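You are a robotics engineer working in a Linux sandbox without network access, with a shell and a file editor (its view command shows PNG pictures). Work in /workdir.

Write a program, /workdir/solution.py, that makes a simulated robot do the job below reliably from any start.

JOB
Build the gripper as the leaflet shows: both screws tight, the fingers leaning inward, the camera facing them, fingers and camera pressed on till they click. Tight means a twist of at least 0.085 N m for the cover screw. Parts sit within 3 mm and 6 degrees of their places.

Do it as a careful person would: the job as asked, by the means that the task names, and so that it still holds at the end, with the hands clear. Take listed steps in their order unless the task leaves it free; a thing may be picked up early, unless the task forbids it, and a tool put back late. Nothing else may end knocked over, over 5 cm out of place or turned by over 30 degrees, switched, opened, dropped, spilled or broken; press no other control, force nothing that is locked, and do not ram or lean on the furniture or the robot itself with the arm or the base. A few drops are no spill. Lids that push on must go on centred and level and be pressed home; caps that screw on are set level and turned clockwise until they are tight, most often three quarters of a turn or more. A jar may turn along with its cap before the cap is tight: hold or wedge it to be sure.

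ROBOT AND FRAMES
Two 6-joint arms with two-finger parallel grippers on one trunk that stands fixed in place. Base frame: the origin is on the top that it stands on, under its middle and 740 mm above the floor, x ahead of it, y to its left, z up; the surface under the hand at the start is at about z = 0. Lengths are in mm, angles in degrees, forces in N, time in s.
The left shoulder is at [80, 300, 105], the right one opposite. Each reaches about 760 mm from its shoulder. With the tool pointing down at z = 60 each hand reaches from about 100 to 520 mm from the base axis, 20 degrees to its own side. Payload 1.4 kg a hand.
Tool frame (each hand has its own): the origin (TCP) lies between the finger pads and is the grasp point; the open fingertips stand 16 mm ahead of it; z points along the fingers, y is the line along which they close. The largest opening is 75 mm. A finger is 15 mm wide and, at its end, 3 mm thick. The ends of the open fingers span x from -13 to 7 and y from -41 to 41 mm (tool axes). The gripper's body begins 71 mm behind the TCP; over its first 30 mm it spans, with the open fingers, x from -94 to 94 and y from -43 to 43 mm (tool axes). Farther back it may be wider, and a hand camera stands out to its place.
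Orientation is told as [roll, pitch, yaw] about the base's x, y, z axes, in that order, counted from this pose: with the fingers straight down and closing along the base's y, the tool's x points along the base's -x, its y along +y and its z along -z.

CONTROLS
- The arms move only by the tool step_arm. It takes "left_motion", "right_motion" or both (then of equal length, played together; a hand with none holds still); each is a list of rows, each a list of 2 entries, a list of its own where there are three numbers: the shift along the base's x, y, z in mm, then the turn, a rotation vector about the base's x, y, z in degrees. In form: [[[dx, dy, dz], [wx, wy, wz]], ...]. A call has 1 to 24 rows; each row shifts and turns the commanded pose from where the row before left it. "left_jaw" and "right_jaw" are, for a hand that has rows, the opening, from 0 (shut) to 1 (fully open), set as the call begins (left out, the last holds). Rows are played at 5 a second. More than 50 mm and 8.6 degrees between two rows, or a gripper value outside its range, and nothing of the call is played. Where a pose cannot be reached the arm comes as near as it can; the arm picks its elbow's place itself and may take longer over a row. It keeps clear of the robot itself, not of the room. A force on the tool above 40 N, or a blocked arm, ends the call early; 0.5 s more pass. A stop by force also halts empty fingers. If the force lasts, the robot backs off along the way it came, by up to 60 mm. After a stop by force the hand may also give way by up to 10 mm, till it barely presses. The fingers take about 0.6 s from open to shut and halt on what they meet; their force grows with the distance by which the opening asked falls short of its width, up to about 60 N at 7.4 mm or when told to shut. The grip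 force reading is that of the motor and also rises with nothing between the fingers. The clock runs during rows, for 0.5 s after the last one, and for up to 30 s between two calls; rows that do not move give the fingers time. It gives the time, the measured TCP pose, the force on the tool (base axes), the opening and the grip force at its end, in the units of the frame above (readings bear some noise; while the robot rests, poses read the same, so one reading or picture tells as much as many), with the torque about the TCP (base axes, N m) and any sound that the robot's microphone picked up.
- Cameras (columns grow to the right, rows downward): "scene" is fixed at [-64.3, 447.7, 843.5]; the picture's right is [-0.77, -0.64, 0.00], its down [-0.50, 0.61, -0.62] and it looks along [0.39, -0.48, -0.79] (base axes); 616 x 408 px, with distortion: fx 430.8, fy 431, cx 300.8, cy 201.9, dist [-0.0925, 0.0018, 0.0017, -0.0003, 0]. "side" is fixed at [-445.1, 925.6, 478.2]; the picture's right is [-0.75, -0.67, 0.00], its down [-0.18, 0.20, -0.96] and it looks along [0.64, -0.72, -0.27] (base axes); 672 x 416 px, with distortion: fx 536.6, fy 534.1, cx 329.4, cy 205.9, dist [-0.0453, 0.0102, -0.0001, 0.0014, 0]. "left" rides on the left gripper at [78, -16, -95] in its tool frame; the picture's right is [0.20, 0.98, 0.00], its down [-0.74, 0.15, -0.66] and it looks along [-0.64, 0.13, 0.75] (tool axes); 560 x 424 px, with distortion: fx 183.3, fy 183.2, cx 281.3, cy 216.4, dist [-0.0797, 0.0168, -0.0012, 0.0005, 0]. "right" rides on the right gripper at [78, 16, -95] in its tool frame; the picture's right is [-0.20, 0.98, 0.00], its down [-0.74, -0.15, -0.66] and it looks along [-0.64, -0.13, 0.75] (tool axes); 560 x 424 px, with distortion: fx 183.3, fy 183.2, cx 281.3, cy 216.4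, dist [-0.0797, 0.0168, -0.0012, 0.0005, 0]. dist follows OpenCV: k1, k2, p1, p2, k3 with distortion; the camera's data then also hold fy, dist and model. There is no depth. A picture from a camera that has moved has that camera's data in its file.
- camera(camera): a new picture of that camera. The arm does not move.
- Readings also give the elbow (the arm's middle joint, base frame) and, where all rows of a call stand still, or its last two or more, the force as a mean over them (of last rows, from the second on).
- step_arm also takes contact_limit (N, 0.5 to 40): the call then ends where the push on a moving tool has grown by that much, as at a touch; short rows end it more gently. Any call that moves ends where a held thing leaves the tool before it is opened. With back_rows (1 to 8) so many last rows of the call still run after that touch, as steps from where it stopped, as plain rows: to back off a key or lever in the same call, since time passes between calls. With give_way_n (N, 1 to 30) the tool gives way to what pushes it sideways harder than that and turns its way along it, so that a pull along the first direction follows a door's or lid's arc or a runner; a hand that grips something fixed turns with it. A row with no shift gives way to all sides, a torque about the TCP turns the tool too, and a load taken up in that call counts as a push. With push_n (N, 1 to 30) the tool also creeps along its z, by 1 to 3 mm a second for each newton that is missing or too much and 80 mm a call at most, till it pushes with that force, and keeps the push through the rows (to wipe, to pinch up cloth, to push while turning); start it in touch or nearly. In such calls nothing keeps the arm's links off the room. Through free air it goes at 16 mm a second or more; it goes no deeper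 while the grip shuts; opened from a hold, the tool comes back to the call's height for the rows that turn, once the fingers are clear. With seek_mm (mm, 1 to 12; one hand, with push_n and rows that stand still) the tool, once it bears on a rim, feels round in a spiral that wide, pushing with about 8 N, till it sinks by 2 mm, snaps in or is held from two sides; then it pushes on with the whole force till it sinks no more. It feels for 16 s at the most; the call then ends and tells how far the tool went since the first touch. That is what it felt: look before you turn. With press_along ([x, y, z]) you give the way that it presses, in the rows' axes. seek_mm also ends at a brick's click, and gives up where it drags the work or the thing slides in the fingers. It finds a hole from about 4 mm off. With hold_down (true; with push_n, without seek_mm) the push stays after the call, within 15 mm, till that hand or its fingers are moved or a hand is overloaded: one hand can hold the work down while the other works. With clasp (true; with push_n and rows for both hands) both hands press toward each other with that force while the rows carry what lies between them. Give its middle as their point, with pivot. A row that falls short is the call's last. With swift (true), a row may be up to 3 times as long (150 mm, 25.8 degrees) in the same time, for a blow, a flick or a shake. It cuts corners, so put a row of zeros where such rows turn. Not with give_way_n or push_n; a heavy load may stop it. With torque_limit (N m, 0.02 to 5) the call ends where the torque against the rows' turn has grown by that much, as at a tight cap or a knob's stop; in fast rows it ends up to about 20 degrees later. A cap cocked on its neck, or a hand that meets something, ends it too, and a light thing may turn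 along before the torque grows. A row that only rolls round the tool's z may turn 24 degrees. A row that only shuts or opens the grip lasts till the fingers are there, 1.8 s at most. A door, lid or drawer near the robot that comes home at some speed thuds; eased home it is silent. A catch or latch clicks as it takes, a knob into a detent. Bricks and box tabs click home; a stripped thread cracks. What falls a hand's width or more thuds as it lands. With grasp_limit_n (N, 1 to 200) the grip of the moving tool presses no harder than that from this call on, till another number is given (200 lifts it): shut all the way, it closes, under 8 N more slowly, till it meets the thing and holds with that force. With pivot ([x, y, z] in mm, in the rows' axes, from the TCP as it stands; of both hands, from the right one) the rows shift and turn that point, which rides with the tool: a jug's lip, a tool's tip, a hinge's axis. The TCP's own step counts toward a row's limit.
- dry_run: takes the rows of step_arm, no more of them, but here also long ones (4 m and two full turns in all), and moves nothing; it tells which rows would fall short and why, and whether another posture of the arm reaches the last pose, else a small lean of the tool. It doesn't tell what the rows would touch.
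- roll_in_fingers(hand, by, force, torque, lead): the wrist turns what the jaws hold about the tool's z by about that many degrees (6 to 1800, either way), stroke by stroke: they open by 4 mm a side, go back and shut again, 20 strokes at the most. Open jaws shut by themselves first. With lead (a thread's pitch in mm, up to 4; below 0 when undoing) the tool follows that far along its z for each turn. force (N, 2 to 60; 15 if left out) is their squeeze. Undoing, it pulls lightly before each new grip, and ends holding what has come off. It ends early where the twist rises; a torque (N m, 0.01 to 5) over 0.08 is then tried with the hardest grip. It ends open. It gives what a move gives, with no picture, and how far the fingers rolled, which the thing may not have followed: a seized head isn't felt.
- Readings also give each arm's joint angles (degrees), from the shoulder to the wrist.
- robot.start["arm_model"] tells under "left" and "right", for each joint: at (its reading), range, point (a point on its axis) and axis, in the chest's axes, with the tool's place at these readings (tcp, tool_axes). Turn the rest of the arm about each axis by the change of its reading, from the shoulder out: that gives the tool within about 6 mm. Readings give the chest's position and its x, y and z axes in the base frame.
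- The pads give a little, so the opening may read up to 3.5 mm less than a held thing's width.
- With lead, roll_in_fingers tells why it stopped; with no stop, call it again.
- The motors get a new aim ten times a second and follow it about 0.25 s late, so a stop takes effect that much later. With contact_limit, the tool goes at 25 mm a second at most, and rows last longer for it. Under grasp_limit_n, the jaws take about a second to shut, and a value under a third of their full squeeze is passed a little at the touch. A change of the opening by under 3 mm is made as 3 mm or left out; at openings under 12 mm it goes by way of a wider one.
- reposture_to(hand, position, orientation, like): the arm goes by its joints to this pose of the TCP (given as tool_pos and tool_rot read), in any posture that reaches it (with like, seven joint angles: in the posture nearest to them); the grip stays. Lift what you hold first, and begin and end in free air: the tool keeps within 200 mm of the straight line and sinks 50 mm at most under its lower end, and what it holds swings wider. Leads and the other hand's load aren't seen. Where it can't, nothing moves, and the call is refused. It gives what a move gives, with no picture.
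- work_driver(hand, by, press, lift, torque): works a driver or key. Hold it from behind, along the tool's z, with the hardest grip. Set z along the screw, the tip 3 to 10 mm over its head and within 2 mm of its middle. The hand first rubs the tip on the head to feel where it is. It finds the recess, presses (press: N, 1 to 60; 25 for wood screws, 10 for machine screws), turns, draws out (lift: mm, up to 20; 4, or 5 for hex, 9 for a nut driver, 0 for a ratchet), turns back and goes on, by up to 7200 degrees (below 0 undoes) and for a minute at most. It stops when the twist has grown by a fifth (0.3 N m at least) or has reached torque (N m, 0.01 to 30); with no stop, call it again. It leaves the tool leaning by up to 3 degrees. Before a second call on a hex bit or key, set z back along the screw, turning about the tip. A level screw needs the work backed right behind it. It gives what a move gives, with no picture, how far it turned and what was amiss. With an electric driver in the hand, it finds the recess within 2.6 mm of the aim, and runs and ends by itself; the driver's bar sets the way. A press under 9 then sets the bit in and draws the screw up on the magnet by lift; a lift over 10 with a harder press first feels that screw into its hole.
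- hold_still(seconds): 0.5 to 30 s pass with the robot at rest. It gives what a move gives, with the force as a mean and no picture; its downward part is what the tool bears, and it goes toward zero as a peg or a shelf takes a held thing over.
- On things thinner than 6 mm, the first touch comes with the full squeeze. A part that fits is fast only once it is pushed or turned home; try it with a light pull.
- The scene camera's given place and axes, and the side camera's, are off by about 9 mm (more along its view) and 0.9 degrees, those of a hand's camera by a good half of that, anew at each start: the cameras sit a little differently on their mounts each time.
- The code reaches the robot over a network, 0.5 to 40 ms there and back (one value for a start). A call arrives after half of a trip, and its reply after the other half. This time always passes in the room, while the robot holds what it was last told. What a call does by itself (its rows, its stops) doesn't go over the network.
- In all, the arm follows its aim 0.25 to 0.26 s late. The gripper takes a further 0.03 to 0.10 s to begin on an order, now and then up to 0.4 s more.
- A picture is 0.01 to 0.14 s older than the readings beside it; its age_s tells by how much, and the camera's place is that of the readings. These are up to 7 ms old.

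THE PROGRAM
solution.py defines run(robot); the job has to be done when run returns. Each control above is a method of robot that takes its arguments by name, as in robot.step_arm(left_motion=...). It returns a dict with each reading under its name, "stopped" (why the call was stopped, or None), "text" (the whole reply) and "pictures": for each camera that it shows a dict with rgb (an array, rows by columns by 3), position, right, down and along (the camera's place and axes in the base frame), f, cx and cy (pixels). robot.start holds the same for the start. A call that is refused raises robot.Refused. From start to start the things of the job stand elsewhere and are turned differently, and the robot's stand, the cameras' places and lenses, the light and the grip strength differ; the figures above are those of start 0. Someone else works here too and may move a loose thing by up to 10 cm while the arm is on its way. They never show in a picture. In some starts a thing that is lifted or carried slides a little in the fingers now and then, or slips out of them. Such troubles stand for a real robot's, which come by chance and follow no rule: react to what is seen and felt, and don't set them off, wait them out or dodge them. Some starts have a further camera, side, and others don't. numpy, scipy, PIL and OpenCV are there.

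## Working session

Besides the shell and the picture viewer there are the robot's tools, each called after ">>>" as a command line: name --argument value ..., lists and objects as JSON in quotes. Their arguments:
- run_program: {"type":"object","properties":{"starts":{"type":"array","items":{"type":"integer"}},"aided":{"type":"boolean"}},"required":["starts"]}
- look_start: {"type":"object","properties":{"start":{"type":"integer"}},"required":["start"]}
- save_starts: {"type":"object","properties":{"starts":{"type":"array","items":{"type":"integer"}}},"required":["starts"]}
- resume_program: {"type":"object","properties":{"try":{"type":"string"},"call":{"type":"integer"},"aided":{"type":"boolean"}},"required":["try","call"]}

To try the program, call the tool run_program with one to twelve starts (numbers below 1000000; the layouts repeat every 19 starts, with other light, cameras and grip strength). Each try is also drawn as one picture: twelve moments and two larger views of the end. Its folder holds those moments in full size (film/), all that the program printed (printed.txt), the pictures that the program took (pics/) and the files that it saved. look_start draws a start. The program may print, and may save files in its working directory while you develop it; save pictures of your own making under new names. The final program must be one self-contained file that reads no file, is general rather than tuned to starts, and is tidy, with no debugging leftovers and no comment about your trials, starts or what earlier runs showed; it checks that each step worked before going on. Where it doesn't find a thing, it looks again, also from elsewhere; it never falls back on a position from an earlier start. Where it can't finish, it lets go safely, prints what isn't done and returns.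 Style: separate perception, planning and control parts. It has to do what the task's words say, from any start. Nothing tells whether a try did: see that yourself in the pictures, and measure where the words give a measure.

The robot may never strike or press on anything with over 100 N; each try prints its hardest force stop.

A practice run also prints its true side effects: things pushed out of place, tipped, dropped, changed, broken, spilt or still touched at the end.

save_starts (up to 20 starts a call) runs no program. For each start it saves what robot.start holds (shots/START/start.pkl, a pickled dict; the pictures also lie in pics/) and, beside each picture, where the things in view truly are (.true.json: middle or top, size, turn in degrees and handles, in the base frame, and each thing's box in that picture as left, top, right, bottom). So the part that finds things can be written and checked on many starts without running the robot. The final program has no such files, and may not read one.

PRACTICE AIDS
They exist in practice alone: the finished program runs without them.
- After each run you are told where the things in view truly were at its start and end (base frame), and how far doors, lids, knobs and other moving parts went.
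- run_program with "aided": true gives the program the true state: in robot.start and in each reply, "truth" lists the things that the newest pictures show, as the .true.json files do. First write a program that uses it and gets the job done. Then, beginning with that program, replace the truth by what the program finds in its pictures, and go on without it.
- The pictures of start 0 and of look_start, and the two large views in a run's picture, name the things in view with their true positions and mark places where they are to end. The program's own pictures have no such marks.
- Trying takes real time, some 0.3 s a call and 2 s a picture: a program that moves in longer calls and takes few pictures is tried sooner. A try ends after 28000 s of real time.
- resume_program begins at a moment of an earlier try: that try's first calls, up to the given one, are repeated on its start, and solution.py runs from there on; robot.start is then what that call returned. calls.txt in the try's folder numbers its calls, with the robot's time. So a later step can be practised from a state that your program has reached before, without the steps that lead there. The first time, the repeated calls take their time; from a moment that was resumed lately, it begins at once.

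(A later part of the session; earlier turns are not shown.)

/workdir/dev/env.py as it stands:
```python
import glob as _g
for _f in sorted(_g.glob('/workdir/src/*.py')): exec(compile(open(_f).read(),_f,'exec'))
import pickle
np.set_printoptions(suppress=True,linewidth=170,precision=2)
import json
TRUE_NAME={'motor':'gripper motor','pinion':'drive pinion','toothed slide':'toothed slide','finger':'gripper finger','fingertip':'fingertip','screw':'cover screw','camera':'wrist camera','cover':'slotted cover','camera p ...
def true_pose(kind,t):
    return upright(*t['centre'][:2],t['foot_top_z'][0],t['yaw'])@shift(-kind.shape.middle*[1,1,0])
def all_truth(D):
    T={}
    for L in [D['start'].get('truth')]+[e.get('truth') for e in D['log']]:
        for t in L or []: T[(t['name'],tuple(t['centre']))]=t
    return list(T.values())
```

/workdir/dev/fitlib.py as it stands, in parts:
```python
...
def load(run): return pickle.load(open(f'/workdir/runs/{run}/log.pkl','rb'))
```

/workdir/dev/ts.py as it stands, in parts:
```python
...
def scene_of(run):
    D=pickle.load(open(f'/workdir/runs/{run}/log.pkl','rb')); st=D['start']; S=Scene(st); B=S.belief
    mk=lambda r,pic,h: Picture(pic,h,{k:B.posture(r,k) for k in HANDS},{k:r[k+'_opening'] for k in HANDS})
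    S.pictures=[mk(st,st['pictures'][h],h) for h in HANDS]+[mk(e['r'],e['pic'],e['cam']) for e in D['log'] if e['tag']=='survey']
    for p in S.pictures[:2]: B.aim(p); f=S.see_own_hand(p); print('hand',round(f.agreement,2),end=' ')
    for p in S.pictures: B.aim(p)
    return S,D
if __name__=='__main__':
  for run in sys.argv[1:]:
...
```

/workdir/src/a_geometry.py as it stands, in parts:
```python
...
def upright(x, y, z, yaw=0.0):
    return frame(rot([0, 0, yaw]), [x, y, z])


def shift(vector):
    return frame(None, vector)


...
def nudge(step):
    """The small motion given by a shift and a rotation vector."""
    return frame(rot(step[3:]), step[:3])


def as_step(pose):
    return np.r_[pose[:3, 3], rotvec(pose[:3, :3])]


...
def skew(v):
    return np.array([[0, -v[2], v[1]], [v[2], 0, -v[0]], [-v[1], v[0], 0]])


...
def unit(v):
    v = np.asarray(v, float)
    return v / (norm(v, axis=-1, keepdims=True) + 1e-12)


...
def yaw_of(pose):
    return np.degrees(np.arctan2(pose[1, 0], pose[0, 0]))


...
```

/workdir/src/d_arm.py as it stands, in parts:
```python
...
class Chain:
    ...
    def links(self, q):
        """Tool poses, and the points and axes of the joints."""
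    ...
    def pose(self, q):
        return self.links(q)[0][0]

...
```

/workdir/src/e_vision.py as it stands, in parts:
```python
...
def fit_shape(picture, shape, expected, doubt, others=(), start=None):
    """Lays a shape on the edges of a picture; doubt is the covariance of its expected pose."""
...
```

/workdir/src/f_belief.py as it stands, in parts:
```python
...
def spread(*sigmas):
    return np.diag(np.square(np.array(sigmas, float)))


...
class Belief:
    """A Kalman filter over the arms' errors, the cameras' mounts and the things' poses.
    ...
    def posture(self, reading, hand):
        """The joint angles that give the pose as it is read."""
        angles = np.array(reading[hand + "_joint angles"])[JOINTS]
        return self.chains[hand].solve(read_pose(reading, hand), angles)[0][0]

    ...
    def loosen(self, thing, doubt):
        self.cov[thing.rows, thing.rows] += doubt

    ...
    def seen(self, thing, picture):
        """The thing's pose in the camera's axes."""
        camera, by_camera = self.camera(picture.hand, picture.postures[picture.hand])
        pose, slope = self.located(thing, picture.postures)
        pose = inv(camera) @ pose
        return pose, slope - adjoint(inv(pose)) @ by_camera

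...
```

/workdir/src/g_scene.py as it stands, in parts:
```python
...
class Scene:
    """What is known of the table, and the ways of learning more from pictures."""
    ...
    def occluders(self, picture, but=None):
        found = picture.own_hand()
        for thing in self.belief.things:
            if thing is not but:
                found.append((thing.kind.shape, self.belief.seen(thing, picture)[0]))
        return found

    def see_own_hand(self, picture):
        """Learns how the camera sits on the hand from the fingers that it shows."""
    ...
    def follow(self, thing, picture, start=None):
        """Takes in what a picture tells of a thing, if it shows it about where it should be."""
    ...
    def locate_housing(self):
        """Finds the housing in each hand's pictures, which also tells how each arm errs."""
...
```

```bash
cd /workdir/dev; cat > collect.py <<'E'
from ts import *
def collect(run):
    S,D=scene_of(run); B=S.belief; TR=all_truth(D); st=D['start']
    B.surprise=lambda *a:0
    Belief.PLAY=[.3,.3,.3,.4,.3,.3]
    print(S.locate_housing())
    kinds={TRUE_NAME[k.name]:k for k in(HOLDER,COVER,RACK,CAMERA,TIP,PINION,MOTOR,FINGER)}
    true={}
    for t in TR:
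        if t['name'] in kinds:
            k=kinds[t['name']]; th=B.add(k,true_pose(k,t),spread(.4,.4,.05,.05,.05,.4)); true[th]=th.pose.copy()
    B.cov[:42,:42]+=np.diag(np.diag(Belief(st).cov))*.15; H=S.all(HOUSING)[0]; B.loosen(H,spread(8,8,0,0,0,1))
    for rep in range(2):
        for p in S.pictures:
            for th in sorted(B.things,key=lambda t:-t.kind.shape.radius/norm(B.seen(t,p)[0][:3,3])): S.follow(th,p)
    M=[]; prev={h:B.posture(st,h) for h in HANDS}; dirs={h:np.zeros(6) for h in HANDS}
    for ip,p in enumerate(S.pictures):
        q=p.postures[p.hand]; d=q-prev[p.hand]; dirs[p.hand]=np.where(abs(d)>1.5,np.sign(d),dirs[p.hand]); prev[p.hand]=q
        order=sorted(B.things,key=lambda t:-t.kind.shape.radius/norm(B.seen(t,p)[0][:3,3]))
        for th in order: S.follow(th,p)
        for th in order:
            f=fit_shape(p,th.kind.shape,B.seen(th,p)[0],spread(1.5,1.5,1.5,1,1,1),S.occluders(p,th))
            if f and f.agreement>.75 and f.score>.4 and f.bare>.5: M.append(dict(pic=ip,hand=p.hand,q=q,dir=dirs[p.hand],kind=th.kind.name,true=true.get(th),T=f.pose,H=f.information,g=f.pull))
    hands={}
    for h in HANDS:
        S2=Scene(st); hands[h]=[]
        for p in [p for p in S.pictures if p.hand==h][:4]:
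            f=S2.see_own_hand(p); hands[h].append((f.pose,f.information,f.pull))
    print(run,len(M),H.pose[:2,3],yaw_of(H.pose))
    return dict(M=M,H=H.pose,chains=B.chains,hands=hands,X0=Belief(st).mounts,X=B.mounts)
if __name__=='__main__':
    for run in sys.argv[1:]: pickle.dump(collect(run),open(f'/tmp/meas_{run}.pkl','wb'))
E
python collect.py 007_start0 007_start1 & python collect.py 007_start2 007_start3; wait
cat > batch.py <<'E'
from env import *
from scipy.optimize import least_squares
import sys
def sq(H):
    w,V=np.linalg.eigh(H); w=np.maximum(w,1e-9); return (V*np.sqrt(w)).T,(V/np.sqrt(w)).T
def percam(D):
    "one camera pose per picture, from known things (housing free)"
    pics=sorted({m['pic'] for m in D['M']}); return pics
def lever(K,q):
    tool,points,_=K.links(q); r=norm(np.concatenate([points[:,1:4],(tool[:,:3,3]-90*tool[:,:3,2]-35*tool[:,:3,0])[:,None]],1)*[1,1,0]-K.foot,axis=2)
    return (r[:,3:]-r[:,:3])/[400,300,100]-[.8,.9,.3]
BL=dict(off=(6,3),give=(3,2),gain=(6,1),back=(6,.5),base=(6,[5,5,5,1,1,1]),tool=(6,[5,5,5,1,1,1]),link=(18,3),tiltj=(18,1))
def solve(D,use,play=(.15,.1,.1,.2,.2,.2),show=False):
    M=D['M']; pics=sorted({m['pic'] for m in M}); first={p:[m for m in M if m['pic']==p][0] for p in pics}
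    sl={}; n=3; sig=[50,50,20]
    for h in HANDS:
        for b in use+['mount']:
            k,s=BL.get(b,(6,[4,4,6,.3,.3,.3])); sl[h,b]=slice(n,n+k); n+=k; sig+=list(np.broadcast_to(s,k))
    n0=n; n+=6*len(pics); sig=np.r_[sig,np.tile(play,len(pics))]
    W=[sq(np.linalg.inv(np.linalg.inv(m['H']+1e-6*np.eye(6))+(spread(.3,.3,.05,.05,.05,.3) if m['true'] is not None else 0))) for m in M]
    Z=[np.linalg.solve(m['H']+1e-4*np.eye(6),m['g']) for m in M]
    def cams(x):
        C={}
        for h in HANDS:
            P=[p for p in pics if first[p]['hand']==h]; g=lambda b:x[sl[h,b]] if b in use else np.zeros(BL[b][0])
            K=D['chains'][h]; q=np.array([first[p]['q'] for p in P]); dq=g('off')+g('gain')*(q-q.mean(0))/50+g('back')*np.array([first[p]['dir'] for p in P])
            dq[:,1:4]+=lever(K,q)*g('give'); dq=dq+x[n0:].reshape(-1,6)[[pics.index(p) for p in P]]
            K2=K
            if 'link' in use or 'tiltj' in use:
                import copy; K2=copy.copy(K); K2.point=K.point+g('link').reshape(6,3); K2.axis=unit(K.axis+np.radians(g('tiltj')).reshape(6,3)); K2.cross=np.array([skew(a) for a in K2.axis])
            T=shift(K.foot)@nudge(g('base'))@shift(-K.foot)@K2.links(q+dq)[0]@nudge(g('tool'))@D['X'][h]@nudge(x[sl[h,'mount']])
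            C.update(zip(P,T))
        return C
    def res(x):
        C=cams(x); Hs=D['H']@upright(x[0],x[1],0,x[2])
        E=np.array([inv(m['T'])@inv(C[m['pic']])@(Hs if m['true'] is None else m['true']) for m in M])
        e=np.c_[E[:,:3,3],Rotation.from_matrix(E[:,:3,:3]).as_rotvec(degrees=True)]-Z
        r=[np.einsum('nij,nj->ni',np.array([w[0] for w in W]),e).ravel()]
        for h in HANDS:
            T,H,g=D['hands'][h][0]; r.append(sq(H)[0]@as_step(inv(T)@inv(D['X'][h]@nudge(x[sl[h,'mount']]))))
        return np.concatenate(r+[x/sig])
    o=least_squares(res,np.zeros(n),x_scale=sig,max_nfev=6); x=o.x; J=o.jac*sig
    ev=o.cost+.5*np.linalg.slogdet(J.T@J)[1]
    print(f'{"+".join(use):28} evid {ev:7.1f} chi meas {np.sqrt(np.mean(o.fun[:6*len(M)]**2)):.2f} play rms',x[n0:].reshape(-1,6).std(0))
    if show:
        for k,s in sl.items(): print('   ',k,x[s])
        print('    housing',(D['H']@upright(x[0],x[1],0,x[2]))[:2,3])
if __name__=='__main__':
  for run in sys.argv[1:]:
    D=pickle.load(open(f'/tmp/meas_{run}.pkl','rb')); print(run)
    for extra in([],['give'],['gain'],['back'],['base'],['tool'],['link'],['tiltj']): solve(D,['off']+extra)
E
export OMP_NUM_THREADS=1; (python batch.py 007_start0 007_start1 >/tmp/o1) & python batch.py 007_start2 007_start3 >/tmp/o2; wait; cat /tmp/o1 /tmp/o2
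```

```text
hand 0.83 hand 0.83 True
007_start0 122 [329.61  19.99] -89.83013305013377
hand 0.87 hand 0.9 False
007_start1 128 [380.56  19.56] -90.39318470752802
hand 0.91 hand 0.78 True
007_start2 122 [330.89 -79.9 ] -89.78606836833231
hand 0.91 hand 0.84 True
007_start3 143 [379.75  70.14] -89.81586967549188
007_start0
off                          evid   789.7 chi meas 1.02 play rms [0.27 0.11 0.13 0.16 0.3  0.25]
off+give                     evid   786.2 chi meas 1.01 play rms [0.27 0.11 0.11 0.16 0.3  0.25]
off+gain                     evid   749.3 chi meas 0.98 play rms [0.15 0.1  0.09 0.19 0.27 0.31]
off+back                     evid   772.4 chi meas 0.99 play rms [0.23 0.1  0.11 0.2  0.27 0.27]
off+base                     evid   651.1 chi meas 0.93 play rms [0.13 0.04 0.03 0.08 0.11 0.11]
off+tool                     evid   790.5 chi meas 1.01 play rms [0.26 0.11 0.12 0.14 0.29 0.25]
off+link                     evid   677.6 chi meas 0.93 play rms [0.11 0.08 0.06 0.07 0.27 0.08]
off+tiltj                    evid   736.0 chi meas 0.96 play rms [0.15 0.07 0.12 0.12 0.29 0.19]
007_start1
off                          evid  1220.8 chi meas 1.29 play rms [0.44 0.21 0.21 0.31 0.3  0.38]
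off+give                     evid  1147.9 chi meas 1.21 play rms [0.47 0.18 0.16 0.35 0.31 0.41]
off+gain                     evid   981.8 chi meas 1.04 play rms [0.19 0.19 0.14 0.4  0.29 0.59]
off+back                     evid  1083.4 chi meas 1.11 play rms [0.43 0.2  0.18 0.37 0.27 0.45]
off+base                     evid   597.5 chi meas 0.83 play rms [0.12 0.02 0.03 0.07 0.07 0.07]
off+tool                     evid  1224.2 chi meas 1.27 play rms [0.45 0.21 0.21 0.3  0.3  0.39]
off+link                     evid   666.0 chi meas 0.83 play rms [0.11 0.11 0.1  0.09 0.27 0.09]
off+tiltj                    evid   930.7 chi meas 0.97 play rms [0.24 0.15 0.25 0.28 0.48 0.3 ]
007_start2
off                          evid  1512.3 chi meas 1.58 play rms [0.48 0.21 0.22 0.25 0.27 0.42]
off+give                     evid  1377.6 chi meas 1.46 play rms [0.51 0.17 0.16 0.33 0.27 0.45]
off+gain                     evid  1016.1 chi meas 1.03 play rms [0.18 0.19 0.13 0.47 0.33 0.71]
off+back                     evid  1251.8 chi meas 1.31 play rms [0.46 0.21 0.17 0.38 0.25 0.48]
off+base                     evid   575.8 chi meas 0.81 play rms [0.11 0.04 0.04 0.11 0.1  0.08]
off+tool                     evid  1530.5 chi meas 1.58 play rms [0.48 0.21 0.22 0.24 0.26 0.42]
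off+link                     evid   650.7 chi meas 0.81 play rms [0.11 0.11 0.1  0.13 0.32 0.07]
off+tiltj                    evid   952.1 chi meas 1.00 play rms [0.24 0.15 0.28 0.24 0.49 0.34]
007_start3
off                          evid   829.3 chi meas 0.92 play rms [0.31 0.15 0.17 0.14 0.36 0.26]
off+give                     evid   813.4 chi meas 0.92 play rms [0.31 0.13 0.14 0.14 0.37 0.25]
off+gain                     evid   761.3 chi meas 0.88 play rms [0.12 0.12 0.12 0.17 0.34 0.34]
off+back                     evid   788.7 chi meas 0.89 play rms [0.25 0.13 0.13 0.15 0.35 0.29]
off+base                     evid   619.5 chi meas 0.82 play rms [0.11 0.03 0.02 0.1  0.08 0.09]
off+tool                     evid   848.8 chi meas 0.93 play rms [0.31 0.15 0.17 0.13 0.36 0.25]
off+link                     evid   670.8 chi meas 0.82 play rms [0.09 0.09 0.08 0.09 0.34 0.06]
off+tiltj                    evid   742.8 chi meas 0.86 play rms [0.17 0.09 0.16 0.1  0.34 0.19]
```

```bash
cd /workdir/dev; cat > batch2.py <<'E'
from batch import *
BL['base']=(6,[8,8,8,1,1,1])
for run in sys.argv[1:]:
    D=pickle.load(open(f'/tmp/meas_{run}.pkl','rb')); print(run)
    pl=(.1,.04,.04,.08,.08,.08)
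    solve(D,['off','base'],pl,True)
    for extra in(['give'],['gain'],['back'],['tool'],['link'],['back','give']): solve(D,['off','base']+extra,pl,False)
    solve(D,['off','base','back','give'],pl,True)
E
export OMP_NUM_THREADS=1; (python batch2.py 007_start0 007_start1 >/tmp/o1) & python batch2.py 007_start2 007_start3 >/tmp/o2; wait; cat /tmp/o1 /tmp/o2 | grep -v mount
```

```text
007_start0
off+base                     evid   630.5 chi meas 0.96 play rms [0.11 0.02 0.01 0.04 0.05 0.07]
    ('left', 'off') [ 0.05  0.49 -1.96  3.82  0.39  1.44]
    ('left', 'base') [ 9.42 -0.02 -8.19 -0.03 -0.54 -0.01]
    ('right', 'off') [ 0.11  0.8  -1.89  1.43  0.63  1.23]
    ('right', 'base') [ 0.61  0.26 -6.77 -0.05 -0.88  0.01]
    housing [330.    19.99]
off+base+give                evid   638.2 chi meas 0.96 play rms [0.11 0.01 0.01 0.03 0.05 0.06]
off+base+gain                evid   641.8 chi meas 0.95 play rms [0.12 0.01 0.01 0.04 0.04 0.05]
off+base+back                evid   643.9 chi meas 0.96 play rms [0.09 0.01 0.01 0.04 0.05 0.05]
off+base+tool                evid   632.6 chi meas 0.95 play rms [0.09 0.02 0.01 0.04 0.04 0.05]
off+base+link                evid   628.9 chi meas 0.95 play rms [0.09 0.02 0.01 0.04 0.03 0.05]
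off+base+back+give           evid   650.1 chi meas 0.95 play rms [0.09 0.01 0.01 0.03 0.05 0.05]
off+base+back+give           evid   650.1 chi meas 0.95 play rms [0.09 0.01 0.01 0.03 0.05 0.05]
    ('left', 'off') [ 0.08  0.39 -1.07  3.09  0.42  1.44]
    ('left', 'base') [ 9.17 -0.05 -4.96 -0.06 -0.55 -0.01]
    ('left', 'back') [-0.09  0.01  0.03 -0.    0.   -0.06]
    ('left', 'give') [0.2  0.21 0.47]
    ('right', 'off') [ 0.21  0.86 -1.96  1.43  0.66  1.3 ]
    ('right', 'base') [ 0.53 -0.16 -6.66 -0.05 -0.88  0.02]
    ('right', 'back') [-0.11 -0.06  0.01 -0.04 -0.   -0.07]
    ('right', 'give') [ 0.64 -0.84  0.19]
    housing [330.01  20.01]
007_start1
off+base                     evid   563.4 chi meas 0.84 play rms [0.12 0.01 0.01 0.04 0.04 0.05]
    ('left', 'off') [ 0.    0.83 -2.09 -0.98 -0.13 -2.  ]
    ('left', 'base') [-10.51  -1.03  -5.57   0.16  -0.77  -0.  ]
    ('right', 'off') [ 0.12  0.59 -1.08  3.45 -0.09  1.98]
    ('right', 'base') [12.2  -2.84 -6.46 -0.37 -0.83  0.01]
    housing [379.92  19.67]
off+base+give                evid   571.5 chi meas 0.84 play rms [0.12 0.01 0.01 0.03 0.04 0.05]
off+base+gain                evid   579.1 chi meas 0.83 play rms [0.12 0.01 0.01 0.03 0.04 0.04]
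off+base+back                evid   581.1 chi meas 0.84 play rms [0.1  0.01 0.01 0.04 0.04 0.05]
off+base+tool                evid   571.7 chi meas 0.83 play rms [0.09 0.01 0.01 0.03 0.03 0.04]
off+base+link                evid   567.1 chi meas 0.83 play rms [0.08 0.01 0.01 0.03 0.03 0.04]
off+base+back+give           evid   588.5 chi meas 0.83 play rms [0.1  0.01 0.01 0.02 0.04 0.05]
off+base+back+give           evid   588.5 chi meas 0.83 play rms [0.1  0.01 0.01 0.02 0.04 0.05]
    ('left', 'off') [ 0.04  0.79 -1.79 -1.23 -0.11 -1.99]
    ('left', 'base') [-10.51  -1.    -4.58   0.14  -0.78  -0.  ]
    ('left', 'back') [-0.06 -0.02 -0.01  0.01 -0.   -0.05]
    ('left', 'give') [ 0.26 -0.03  0.02]
    ('right', 'off') [ 0.17  0.55 -0.41  2.85 -0.07  2.02]
    ('right', 'base') [11.74 -3.06 -3.81 -0.35 -0.84  0.02]
    ('right', 'back') [-0.11 -0.04 -0.03  0.02  0.   -0.02]
    ('right', 'give') [ 0.08 -0.17  0.56]
    housing [379.93  19.67]
007_start2
off+base                     evid   551.6 chi meas 0.84 play rms [0.1  0.02 0.01 0.05 0.04 0.06]
    ('left', 'off') [ 0.32  0.92 -1.34  1.72  1.38  1.92]
    ('left', 'base') [ 4.02 -0.27 -4.98  0.13 -1.02 -0.04]
    ('right', 'off') [ 0.12  1.03 -2.25 -1.64  0.67  4.05]
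    ('right', 'base') [-13.85  -1.28  -5.24  -0.2   -0.79   0.01]
    housing [329.84 -80.07]
off+base+give                evid   558.3 chi meas 0.84 play rms [0.1  0.01 0.01 0.05 0.05 0.05]
off+base+gain                evid   561.4 chi meas 0.83 play rms [0.1  0.01 0.01 0.05 0.04 0.04]
off+base+back                evid   561.3 chi meas 0.83 play rms [0.07 0.01 0.01 0.05 0.04 0.04]
off+base+tool                evid   560.2 chi meas 0.84 play rms [0.09 0.02 0.01 0.05 0.03 0.04]
off+base+link                evid   553.7 chi meas 0.83 play rms [0.07 0.02 0.01 0.06 0.03 0.04]
off+base+back+give           evid   568.3 chi meas 0.83 play rms [0.07 0.01 0.01 0.05 0.05 0.04]
off+base+back+give           evid   568.3 chi meas 0.83 play rms [0.07 0.01 0.01 0.05 0.05 0.04]
    ('left', 'off') [ 0.45  0.98 -0.89  1.25  1.39  1.97]
    ('left', 'base') [ 3.72  0.34 -2.68  0.13 -1.05 -0.05]
    ('left', 'back') [-0.16  0.01  0.08 -0.07 -0.   -0.05]
    ('left', 'give') [ 0.73 -0.65  0.4 ]
    ('right', 'off') [ 0.16  0.93 -1.71 -2.06  0.69  4.06]
    ('right', 'base') [-13.87  -1.29  -3.63  -0.18  -0.79   0.02]
    ('right', 'back') [-0.09 -0.05 -0.08  0.04  0.   -0.07]
    ('right', 'give') [ 0.09  0.17 -0.02]
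    housing [329.84 -80.08]
007_start3
off+base                     evid   590.4 chi meas 0.83 play rms [0.1  0.02 0.01 0.05 0.03 0.05]
    ('left', 'off') [ 0.41  1.24 -1.46  3.48  0.35 -3.62]
    ('left', 'base') [10.88 -0.55 -5.61 -0.17 -0.97 -0.05]
    ('right', 'off') [-0.52  0.9  -1.75  0.99 -1.55 -1.98]
    ('right', 'base') [-0.85 -0.09 -6.12 -0.19 -0.93 -0.06]
    housing [379.88  69.98]
off+base+give                evid   598.6 chi meas 0.83 play rms [0.1  0.02 0.01 0.04 0.03 0.05]
off+base+gain                evid   602.9 chi meas 0.83 play rms [0.1  0.02 0.01 0.05 0.02 0.04]
off+base+back                evid   602.7 chi meas 0.83 play rms [0.07 0.01 0.01 0.05 0.03 0.05]
off+base+tool                evid   600.3 chi meas 0.83 play rms [0.09 0.01 0.01 0.05 0.02 0.04]
off+base+link                evid   593.8 chi meas 0.82 play rms [0.08 0.01 0.01 0.05 0.02 0.04]
off+base+back+give           evid   609.6 chi meas 0.83 play rms [0.07 0.01 0.01 0.04 0.03 0.04]
off+base+back+give           evid   609.6 chi meas 0.83 play rms [0.07 0.01 0.01 0.04 0.03 0.04]
    ('left', 'off') [ 0.46  1.13 -0.88  2.99  0.38 -3.59]
    ('left', 'base') [10.62 -0.46 -3.67 -0.19 -0.97 -0.05]
    ('left', 'back') [-0.13 -0.1  -0.09  0.1  -0.   -0.06]
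    ('left', 'give') [0.11 0.09 0.53]
    ('right', 'off') [-0.43  0.83 -0.98  0.32 -1.48 -1.93]
    ('right', 'base') [-1.17 -0.22 -3.33 -0.13 -0.93 -0.05]
    ('right', 'back') [-0.09 -0.05 -0.01  0.01  0.   -0.02]
    ('right', 'give') [0.24 0.34 0.2 ]
    housing [379.87  69.98]
```

```bash
cd /workdir; ls; ls src dev runs; wc -l src/*.py
```

```text
dev
pics
runs
shots
show_true.py
solution.py
src
start0
dev:
__pycache__
batch.py
batch2.py
col.py
collect.py
cov.py
env.py
exp.py
f1.py
f2.py
fing.py
fitlib.py
h.pkl
h2.pkl
jaw.pkl
leaf.py
lib0.py
m2.py
m3.py
models.py
mont.py
parts.pkl
t1.py
t2.py
t3.py
t4.py
t5.py
tc.py
ts.py
ts2.py

runs:
002_start0
003_start5
004_start0
005_start5
006_start0
007_start0
007_start1
007_start2
007_start3

src:
a_geometry.py
b_shape.py
c_parts.py
d_arm.py
e_vision.py
f_belief.py
g_scene.py
  102 src/a_geometry.py
  127 src/b_shape.py
  153 src/c_parts.py
  122 src/d_arm.py
  232 src/e_vision.py
  162 src/f_belief.py
  220 src/g_scene.py
 1118 total
```

```bash
cd /workdir; cat src/a_geometry.py src/b_shape.py src/c_parts.py
```

```text
"""Builds the gripper of the leaflet with two soft arms and their hand cameras.

Parts of the program: geometry, shapes, perception, planning, control, the job.
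Lengths are in mm and angles in degrees unless a name says otherwise.
"""
import itertools
from dataclasses import dataclass, field
from functools import partial

import cv2
import numpy as np
from scipy.spatial.transform import Rotation

# ----------------------------------------------------------------------------
# Geometry
# ----------------------------------------------------------------------------

EX, EY, EZ = np.eye(3)
TOOL_DOWN = np.diag([-1.0, 1.0, -1.0])
norm = np.linalg.norm


def rot(vector):
    """Rotation matrix of a rotation vector."""
    return cv2.Rodrigues(np.radians(np.asarray(vector, float)))[0]


def rotvec(matrix):
    return Rotation.from_matrix(matrix).as_rotvec(degrees=True)


def frame(rotation=None, place=None):
    pose = np.eye(4)
    if rotation is not None:
        pose[:3, :3] = rotation
    if place is not None:
        pose[:3, 3] = place
    return pose


def upright(x, y, z, yaw=0.0):
    return frame(rot([0, 0, yaw]), [x, y, z])


def shift(vector):
    return frame(None, vector)


def inv(pose):
    return frame(pose[:3, :3].T, -pose[:3, :3].T @ pose[:3, 3])


def apply(pose, points):
    return np.asarray(points, float) @ pose[:3, :3].T + pose[:3, 3]


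def nudge(step):
    """The small motion given by a shift and a rotation vector."""
    return frame(rot(step[3:]), step[:3])


def as_step(pose):
    return np.r_[pose[:3, 3], rotvec(pose[:3, :3])]


def turned_about(point, vector):
    matrix = rot(vector)
    return frame(matrix, point - matrix @ point)


def skew(v):
    return np.array([[0, -v[2], v[1]], [v[2], 0, -v[0]], [-v[1], v[0], 0]])


def adjoint(pose):
    """Carries a small motion from the axes of pose into those of its parent."""
    matrix = np.zeros((6, 6))
    matrix[:3, :3] = matrix[3:, 3:] = pose[:3, :3]
    matrix[:3, 3:] = np.radians(skew(pose[:3, 3]) @ pose[:3, :3])
    return matrix


def unit(v):
    v = np.asarray(v, float)
    return v / (norm(v, axis=-1, keepdims=True) + 1e-12)


def orthonormal(matrix):
    u, _, v = np.linalg.svd(matrix)
    return u @ v


def wrap(angle, period=360.0):
    return (angle + period / 2) % period - period / 2


def yaw_of(pose):
    return np.degrees(np.arctan2(pose[1, 0], pose[0, 0]))


def angle_between(a, b):
    return np.degrees(np.arccos(np.clip(unit(a) @ unit(b), -1, 1)))


# ----------------------------------------------------------------------------
# Shapes
# ----------------------------------------------------------------------------

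def ring(outline, z):
    outline = np.asarray(outline, float)
    return np.c_[outline, np.full(len(outline), z)]


def oblong(length, width, radius=0.0, at=(0, 0)):
    """Anticlockwise outline of a rectangle with round corners."""
    points = []
    for k, (sx, sy) in enumerate([(1, 1), (-1, 1), (-1, -1), (1, -1)]):
        for a in np.radians(90 * k + (np.linspace(0, 90, 4) if radius else np.zeros(1))):
            points.append([sx * (length / 2 - radius) + radius * np.cos(a),
                           sy * (width / 2 - radius) + radius * np.sin(a)])
    return np.array(points) + at


def disc(diameter, at=(0, 0), sides=16):
    a = np.arange(sides) * 2 * np.pi / sides
    return diameter / 2 / np.cos(np.pi / sides) ** 0.5 * np.c_[np.cos(a), np.sin(a)] + at


class Shape:
    """A solid made of lofts and holes, kept as signed triangles and as edges."""

    def __init__(self):
        self._triangles, self._edges = [], []

    @classmethod
    def joined(cls, posed):
        """One shape made of several that are only shifted."""
        whole = cls()
        for shape, pose in posed:
            by = pose[:3, 3]
            whole._triangles += [(a + by, b + by, c + by, *rest) for a, b, c, *rest in shape._triangles]
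            whole._edges += [(a + by, b + by, *rest) for a, b, *rest in shape._edges]
        return whole

    def prism(self, outline, bottom, top, **options):
        return self.loft([ring(outline, bottom), ring(outline, top)], **options)

    def loft(self, rings, kind="solid", paint=0, soft=(), mute=(), pose=None):
        """Adds a body through the rings, from the lowest up.

        kind is solid, boss (stands on another body), pocket, bore, or cover (only hides).
        The creases of the soft rings are blunt; mute rings give no edges at all.
        """
        rings = np.array(rings, float)
        up = EZ
        if pose is not None:
            rings, up = apply(pose, rings), pose[:3, 2]
        ahead = np.roll(rings, -1, axis=1)
        sides = unit(np.cross(ahead[1:] - rings[:-1], rings[1:] - ahead[:-1]))
        hollow = kind in ("pocket", "bore")
        if hollow:
            sides = -sides
        under = up if kind in ("boss", "pocket") else -up
        count = rings.shape[1]
        for k, i in itertools.product(range(len(rings) - 1), range(count)):
            self._triangles.append((rings[k, i], ahead[k, i], ahead[k + 1, i], sides[k, i], 1))
            self._triangles.append((rings[k, i], ahead[k + 1, i], rings[k + 1, i], sides[k, i], 1))
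        caps = [(rings[-1], up, -1 if hollow else 1)]
        if kind != "boss":
            caps.append((rings[0], under, -1 if kind == "bore" else 1))
        for points, normal, sign in caps:
            for b, c in zip(points[1:-1], points[2:]):
                winding = np.sign(np.cross(b - points[0], c - points[0]) @ up)
                self._triangles.append((points[0], b, c, normal, sign * winding))
        if kind == "cover":
            return self
        faces = [np.tile(under, (count, 1)), *sides, np.tile(up, (count, 1))]
        for k, i in itertools.product(range(len(rings)), range(count)):
            if k not in mute:
                self._edges.append((rings[k, i], ahead[k, i], faces[k][i], faces[k + 1][i], k in soft, paint))
            if k + 1 < len(rings):
                self._edges.append((rings[k, i], rings[k + 1, i], sides[k, i - 1], sides[k, i], False, paint))
        return self

    def finish(self, spacing=1.5):
        a, b, c, self.normal, self.sign = map(np.array, zip(*self._triangles))
        self.corners = np.stack([a, b, c], 1)
        self.low, self.high = self.corners.min((0, 1)), self.corners.max((0, 1))
        self.middle = (self.low + self.high) / 2
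        self.radius = norm(self.high - self.low) / 2
        self.start, self.end, first, second, soft, paint = map(np.array, zip(*self._edges))
        length = norm(self.end - self.start, axis=1)
        counts = np.maximum(1, np.round(length / spacing)).astype(int)
        self.edge = np.repeat(np.arange(len(counts)), counts)
        self.along = np.concatenate([(np.arange(n) + 0.5) / n for n in counts])
        k = self.edge
        self.point = self.start[k] + (self.end - self.start)[k] * self.along[:, None]
        self.tangent = unit(self.end - self.start)[k]
        self.length = (length / counts)[k]
        self.first, self.second, self.soft, self.paint = first[k], second[k], soft[k], paint[k]
        self.crease = (self.first * self.second).sum(1) < np.cos(np.radians(35))
        return self

    def hides(self, eye, points, spare=0.0):
        """Which of the points lie behind this body as seen from eye, or within spare of being so."""
        rays = points - eye
        distance = norm(rays, axis=1)
        near = norm(np.cross(rays, self.middle - eye), axis=1) < (self.radius + spare) * distance
        hidden = np.zeros(len(points), bool)
        if not near.any():
            return hidden
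        corners = self.corners - eye
        height = (corners[:, 0] * self.normal).sum(1)
        front = height < -1e-6
        corners = corners[front]
        walls = np.cross(corners, np.roll(corners, -1, axis=1))
        walls *= np.sign((walls[:, 0] * corners[:, 2]).sum(1))[:, None, None]
        rays = (rays * (1 - 0.4 / distance)[:, None])[near]
        if spare:
            aside = spare * unit(np.cross(rays, [0.3, 0.5, 0.8]))
            above = np.cross(unit(rays), aside)
            rays = np.vstack([rays + aside, rays - aside, rays + above, rays - above])
        rays = rays.astype(np.float32)
        inside = rays @ (self.normal[front] / height[front, None]).T.astype(np.float32) > 1
        for k in range(3):
            inside &= rays @ walls[:, k].T.astype(np.float32) > 0
        behind = inside.astype(np.float32) @ self.sign[front].astype(np.float32) > 0.5
        hidden[near] = behind.reshape(-1, near.sum()).any(0)
        return hidden


# ----------------------------------------------------------------------------
# The parts, and where the leaflet puts them
# ----------------------------------------------------------------------------

WOOD, DARK, PALE, BLUE, TEAL, GOLD, ORANGE, RED, BLACK = range(9)
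TRAY, RIM, LID = 52.05, 62.55, 66.5
FORWARD = frame(rot([90, 0, 0]))


def chamfered(length, width, bottom, top, chamfer, at=(0, 0), radius=0.0):
    outline = oblong(length, width, radius, at)
    return [ring(outline, bottom), ring(outline, top - chamfer),
            ring(oblong(length - 2 * chamfer, width - 2 * chamfer, 0.6 * radius, at), top)]


def eared_outline():
    body, ear = oblong(124, 63, 4), oblong(22, 80, 5.7)
    return np.vstack([body[:4], [[11, 31.5]], ear[:8], [[-11, 31.5]], body[4:12],
                      [[-11, -31.5]], ear[8:], [[11, -31.5]], body[12:]])


def housing_shape():
    shape = Shape().prism(oblong(159.1, 121.2, at=(0, 9.05)), 0, 8, paint=PALE, mute=(0,))
    for x, y in itertools.product((70, -70), (60.05, -41.95)):
        shape.prism(disc(8.5, (x, y), 12), 8, 12, kind="boss", paint=DARK, soft=(1,))
    shape.prism(eared_outline(), 20.1, RIM, paint=PALE)
    shape.prism(oblong(111, 47.8), TRAY, RIM, kind="pocket", paint=PALE, soft=(0,))
    shape.prism(oblong(40.55, 24.6), 25, TRAY, kind="pocket", paint=PALE, mute=(0,))
    for k in (1, -1):
        shape.prism(disc(6.3, (0, 32 * k), 12), RIM - 10, RIM, kind="pocket", paint=PALE, mute=(0,))
        shape.prism(disc(4.1, (50 * k, 27.5 * k), 8), RIM, RIM + 3.3, kind="boss", paint=PALE, soft=(0, 1))
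    shape.prism(oblong(22.15, 18.25, at=(0, 53)), 20.1, TRAY, paint=PALE)
    shape.prism(oblong(14.3, 8.35, at=(0, 53)), 30, TRAY, kind="pocket", paint=PALE, mute=(0,))
    return shape.finish(2.5)


def motor_shape():
    shape = Shape().prism(oblong(40, 24.2, 1.5), 0, 27, paint=DARK)
    shape.prism(disc(14.2), 27, 28.2, kind="boss", paint=PALE, soft=(0,))
    shape.loft(chamfered(6.1, 6.1, 28.2, 38, 1.25), kind="boss", paint=PALE, soft=(1,))
    return shape.finish(1.2)


def pinion_shape():
    tooth = np.array([[9.55, -1.42], [12, -1.46], [14, -0.55], [14, 0.55], [12, 1.46], [9.55, 1.42]])
    outline = np.vstack([tooth @ rot([0, 0, 30 * k])[:2, :2].T for k in range(12)])
    return Shape().prism(outline, 0, 8.9, paint=GOLD).prism(oblong(6.4, 6.4), 0, 8.9, kind="bore", paint=GOLD).finish(1)


def rack_shape():
    """Its origin lies under the peg."""
    outline = [[-54, -23.5], [8, -23.5], [8, 8.05], [-8, 8.05], [-8, -14.45]]
    for x in -14 - 2 * np.pi * np.arange(7):
        outline += [[x + 2.3, -14.45], [x + 0.67, -10.03], [x - 0.67, -10.03], [max(x - 2.3, -54), -14.45]]
    shape = Shape().prism(outline, 0, 9.9, paint=BLUE)
    return shape.loft(chamfered(10, 12, 9.9, 28, 1.5), kind="boss", paint=BLUE, soft=(1,)).finish(1.2)


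def cover_shape():
    shape = Shape().prism(eared_outline(), 0, 3.9, paint=PALE)
    for k in (1, -1):
        for outline in (disc(6.7, (0, 32 * k), 12), disc(4.7, (50 * k, 27.5 * k), 10), oblong(30.9, 13, at=(36 * k, 0))):
            shape.prism(outline, 0, 3.9, kind="bore", paint=PALE)
    knob = [ring(disc(d, sides=24), z) for d, z in ((21.9, 3.9), (21.9, 14.6), (20, 16))]
    return shape.loft(knob, kind="boss", paint=PALE, soft=(0, 1, 2)).finish(2)


def screw_shape():
    shape = Shape().loft([ring(disc(d), z) for d, z in ((4.8, 0), (5.9, 0.6), (5.9, 12))], paint=BLACK, soft=(0, 1, 2))
    shape.loft([ring(disc(d), z) for d, z in ((9.9, 12), (9.9, 17.5), (9, 18))], paint=BLACK, soft=(1, 2))
    return shape.prism(disc(5.2), 15, 18, kind="pocket", paint=BLACK, mute=(0,), soft=(1,)).finish(0.8)


def finger_shape():
    """Its origin lies under its socket, and it leans toward -x."""
    foot = oblong(20, 22.1)
    shape = Shape().loft([ring(foot, 0), ring(foot, 18.1), ring(oblong(10, 16, at=(-19, 0)), 46.5)], paint=DARK)
    return shape.prism(oblong(6, 10, at=(-19, 0)), 46.5, 60, kind="boss", paint=DARK).finish(1.2)


def tip_shape():
    return Shape().loft(chamfered(14, 18, 0, 23, 2, radius=2), paint=ORANGE, soft=(1, 2)).finish(1)


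def post_shape():
    return Shape().loft(chamfered(14, 8, 0, 85, 1.2), paint=PALE, soft=(1,)).finish(1.5)


def camera_shape():
    """Its lens looks along -y."""
    shape = Shape().loft(chamfered(42, 24, 0, 34, 1.5, radius=3), paint=TEAL, soft=(1, 2))
    return shape.prism(disc(17.6, (0, 20.2)), 12, 20, kind="boss", paint=DARK, soft=(1,), pose=FORWARD).finish(1.2)


def holder_shape():
    return Shape().prism(oblong(170, 60), 0, 26, paint=PALE).finish(3)


def box(length, width, bottom, top, at=(0, 0)):
    return np.array([[at[0] - length / 2, at[1] - width / 2, bottom], [at[0] + length / 2, at[1] + width / 2, top]])


@dataclass(eq=False)
class Kind:
    """A sort of thing. It looks the same when turned by period; marks are (place, normal, colour)."""
    name: str
    shape: Shape
    colour: int
    period: float
    boxes: list
    count: int = 1
    marks: list = ()


HOUSING = Kind("housing", housing_shape(), PALE, 360,
               [box(159, 121, 0, 8, (0, 9)), box(22, 18, 20, TRAY, (0, 53)), box(124, 63, 8, TRAY)]
               + [box(124, 7.6, TRAY, RIM, (0, 27.7 * k)) for k in (1, -1)]
               + [box(6.5, 63, TRAY, RIM, (58.75 * k, 0)) for k in (1, -1)]
               + [box(22, 9, 20, RIM, (0, 35.5 * k)) for k in (1, -1)]
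               + [box(4, 4, RIM, RIM + 3.3, (50 * k, 27.5 * k)) for k in (1, -1)]
               + [box(8.5, 8.5, 8, 12, at) for at in itertools.product((70, -70), (60, -42))])
HOLDER = Kind("tool holder", holder_shape(), PALE, 180, [box(170, 60, 0, 26)])
MOTOR = Kind("motor", motor_shape(), DARK, 360, [box(40, 24, 0, 27), box(6, 6, 27, 38)],
             marks=[([x, -12.1, z], -EY, TEAL) for x in (-12, 0, 12) for z in (9.5, 17)])
PINION = Kind("pinion", pinion_shape(), GOLD, 90, [box(28, 14, 0, 9), box(14, 28, 0, 9), box(23, 23, 0, 9)])
RACK = Kind("toothed slide", rack_shape(), BLUE, 360,
            [box(62, 13.5, 0, 10, (-23, -16.75)), box(16, 31.5, 0, 10, (0, -7.75)), box(10, 12, 10, 28)], 2)
COVER = Kind("cover", cover_shape(), PALE, 180, [box(124, 63, 0, 4), box(22, 80, 0, 4), box(20, 20, 4, 16)])
SCREW = Kind("screw", screw_shape(), BLACK, 0, [box(5, 5, 0, 12), box(9, 9, 12, 18)], 2)
FINGER = Kind("finger", finger_shape(), DARK, 360,
              [box(20, 22, 0, 20), box(23, 21.5, 20, 29, (-4, 0)), box(20, 20, 29, 38, (-10.5, 0)),
               box(17, 18, 38, 46.5, (-16, 0)), box(6, 10, 46.5, 60, (-19, 0))], 2)
TIP = Kind("fingertip", tip_shape(), ORANGE, 180, [box(14, 18, 0, 23)], 2)
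POST = Kind("camera post", post_shape(), PALE, 180, [box(14, 8, 0, 85)])
CAMERA = Kind("camera", camera_shape(), TEAL, 360, [box(42, 24, 0, 34), box(17, 8, 11.5, 29, (0, -16))])


JAW_PROFILE = np.array([[15.5, -4.3, 0, 2.75], [0.5, -17.9, 0, 5.3], [-11.3, -28.9, 0.8, 7.5],
                        [-31.5, -47.5, 2.1, 15.8], [-50.5, -67.6, 3.5, 24], [-64, -94, 3.5, 25], [-74, -94, 3.5, 25]])
JAW_FRONT = 6.6


def jaw_shape(side):
    """The robot's own finger on that side of the tool, the jaws being shut."""
    rings = [ring((np.array([[JAW_FRONT, inner], [JAW_FRONT, outer], [rear, outer], [rear, inner]]) * [1, side])[::side], z)
             for z, rear, inner, outer in JAW_PROFILE[::-1]]
    return Shape().loft(rings[2:], paint=DARK, mute=(0, 1, 2, 3)).loft(rings[:3], kind="cover").finish(1.5)


JAWS = {side: jaw_shape(side) for side in (1, -1)}
PALM = Shape().prism(oblong(102, 90, at=(-44, 0)), -100, -56).prism(disc(64, (-44, 0), 8), -200, -100).finish(50)
```

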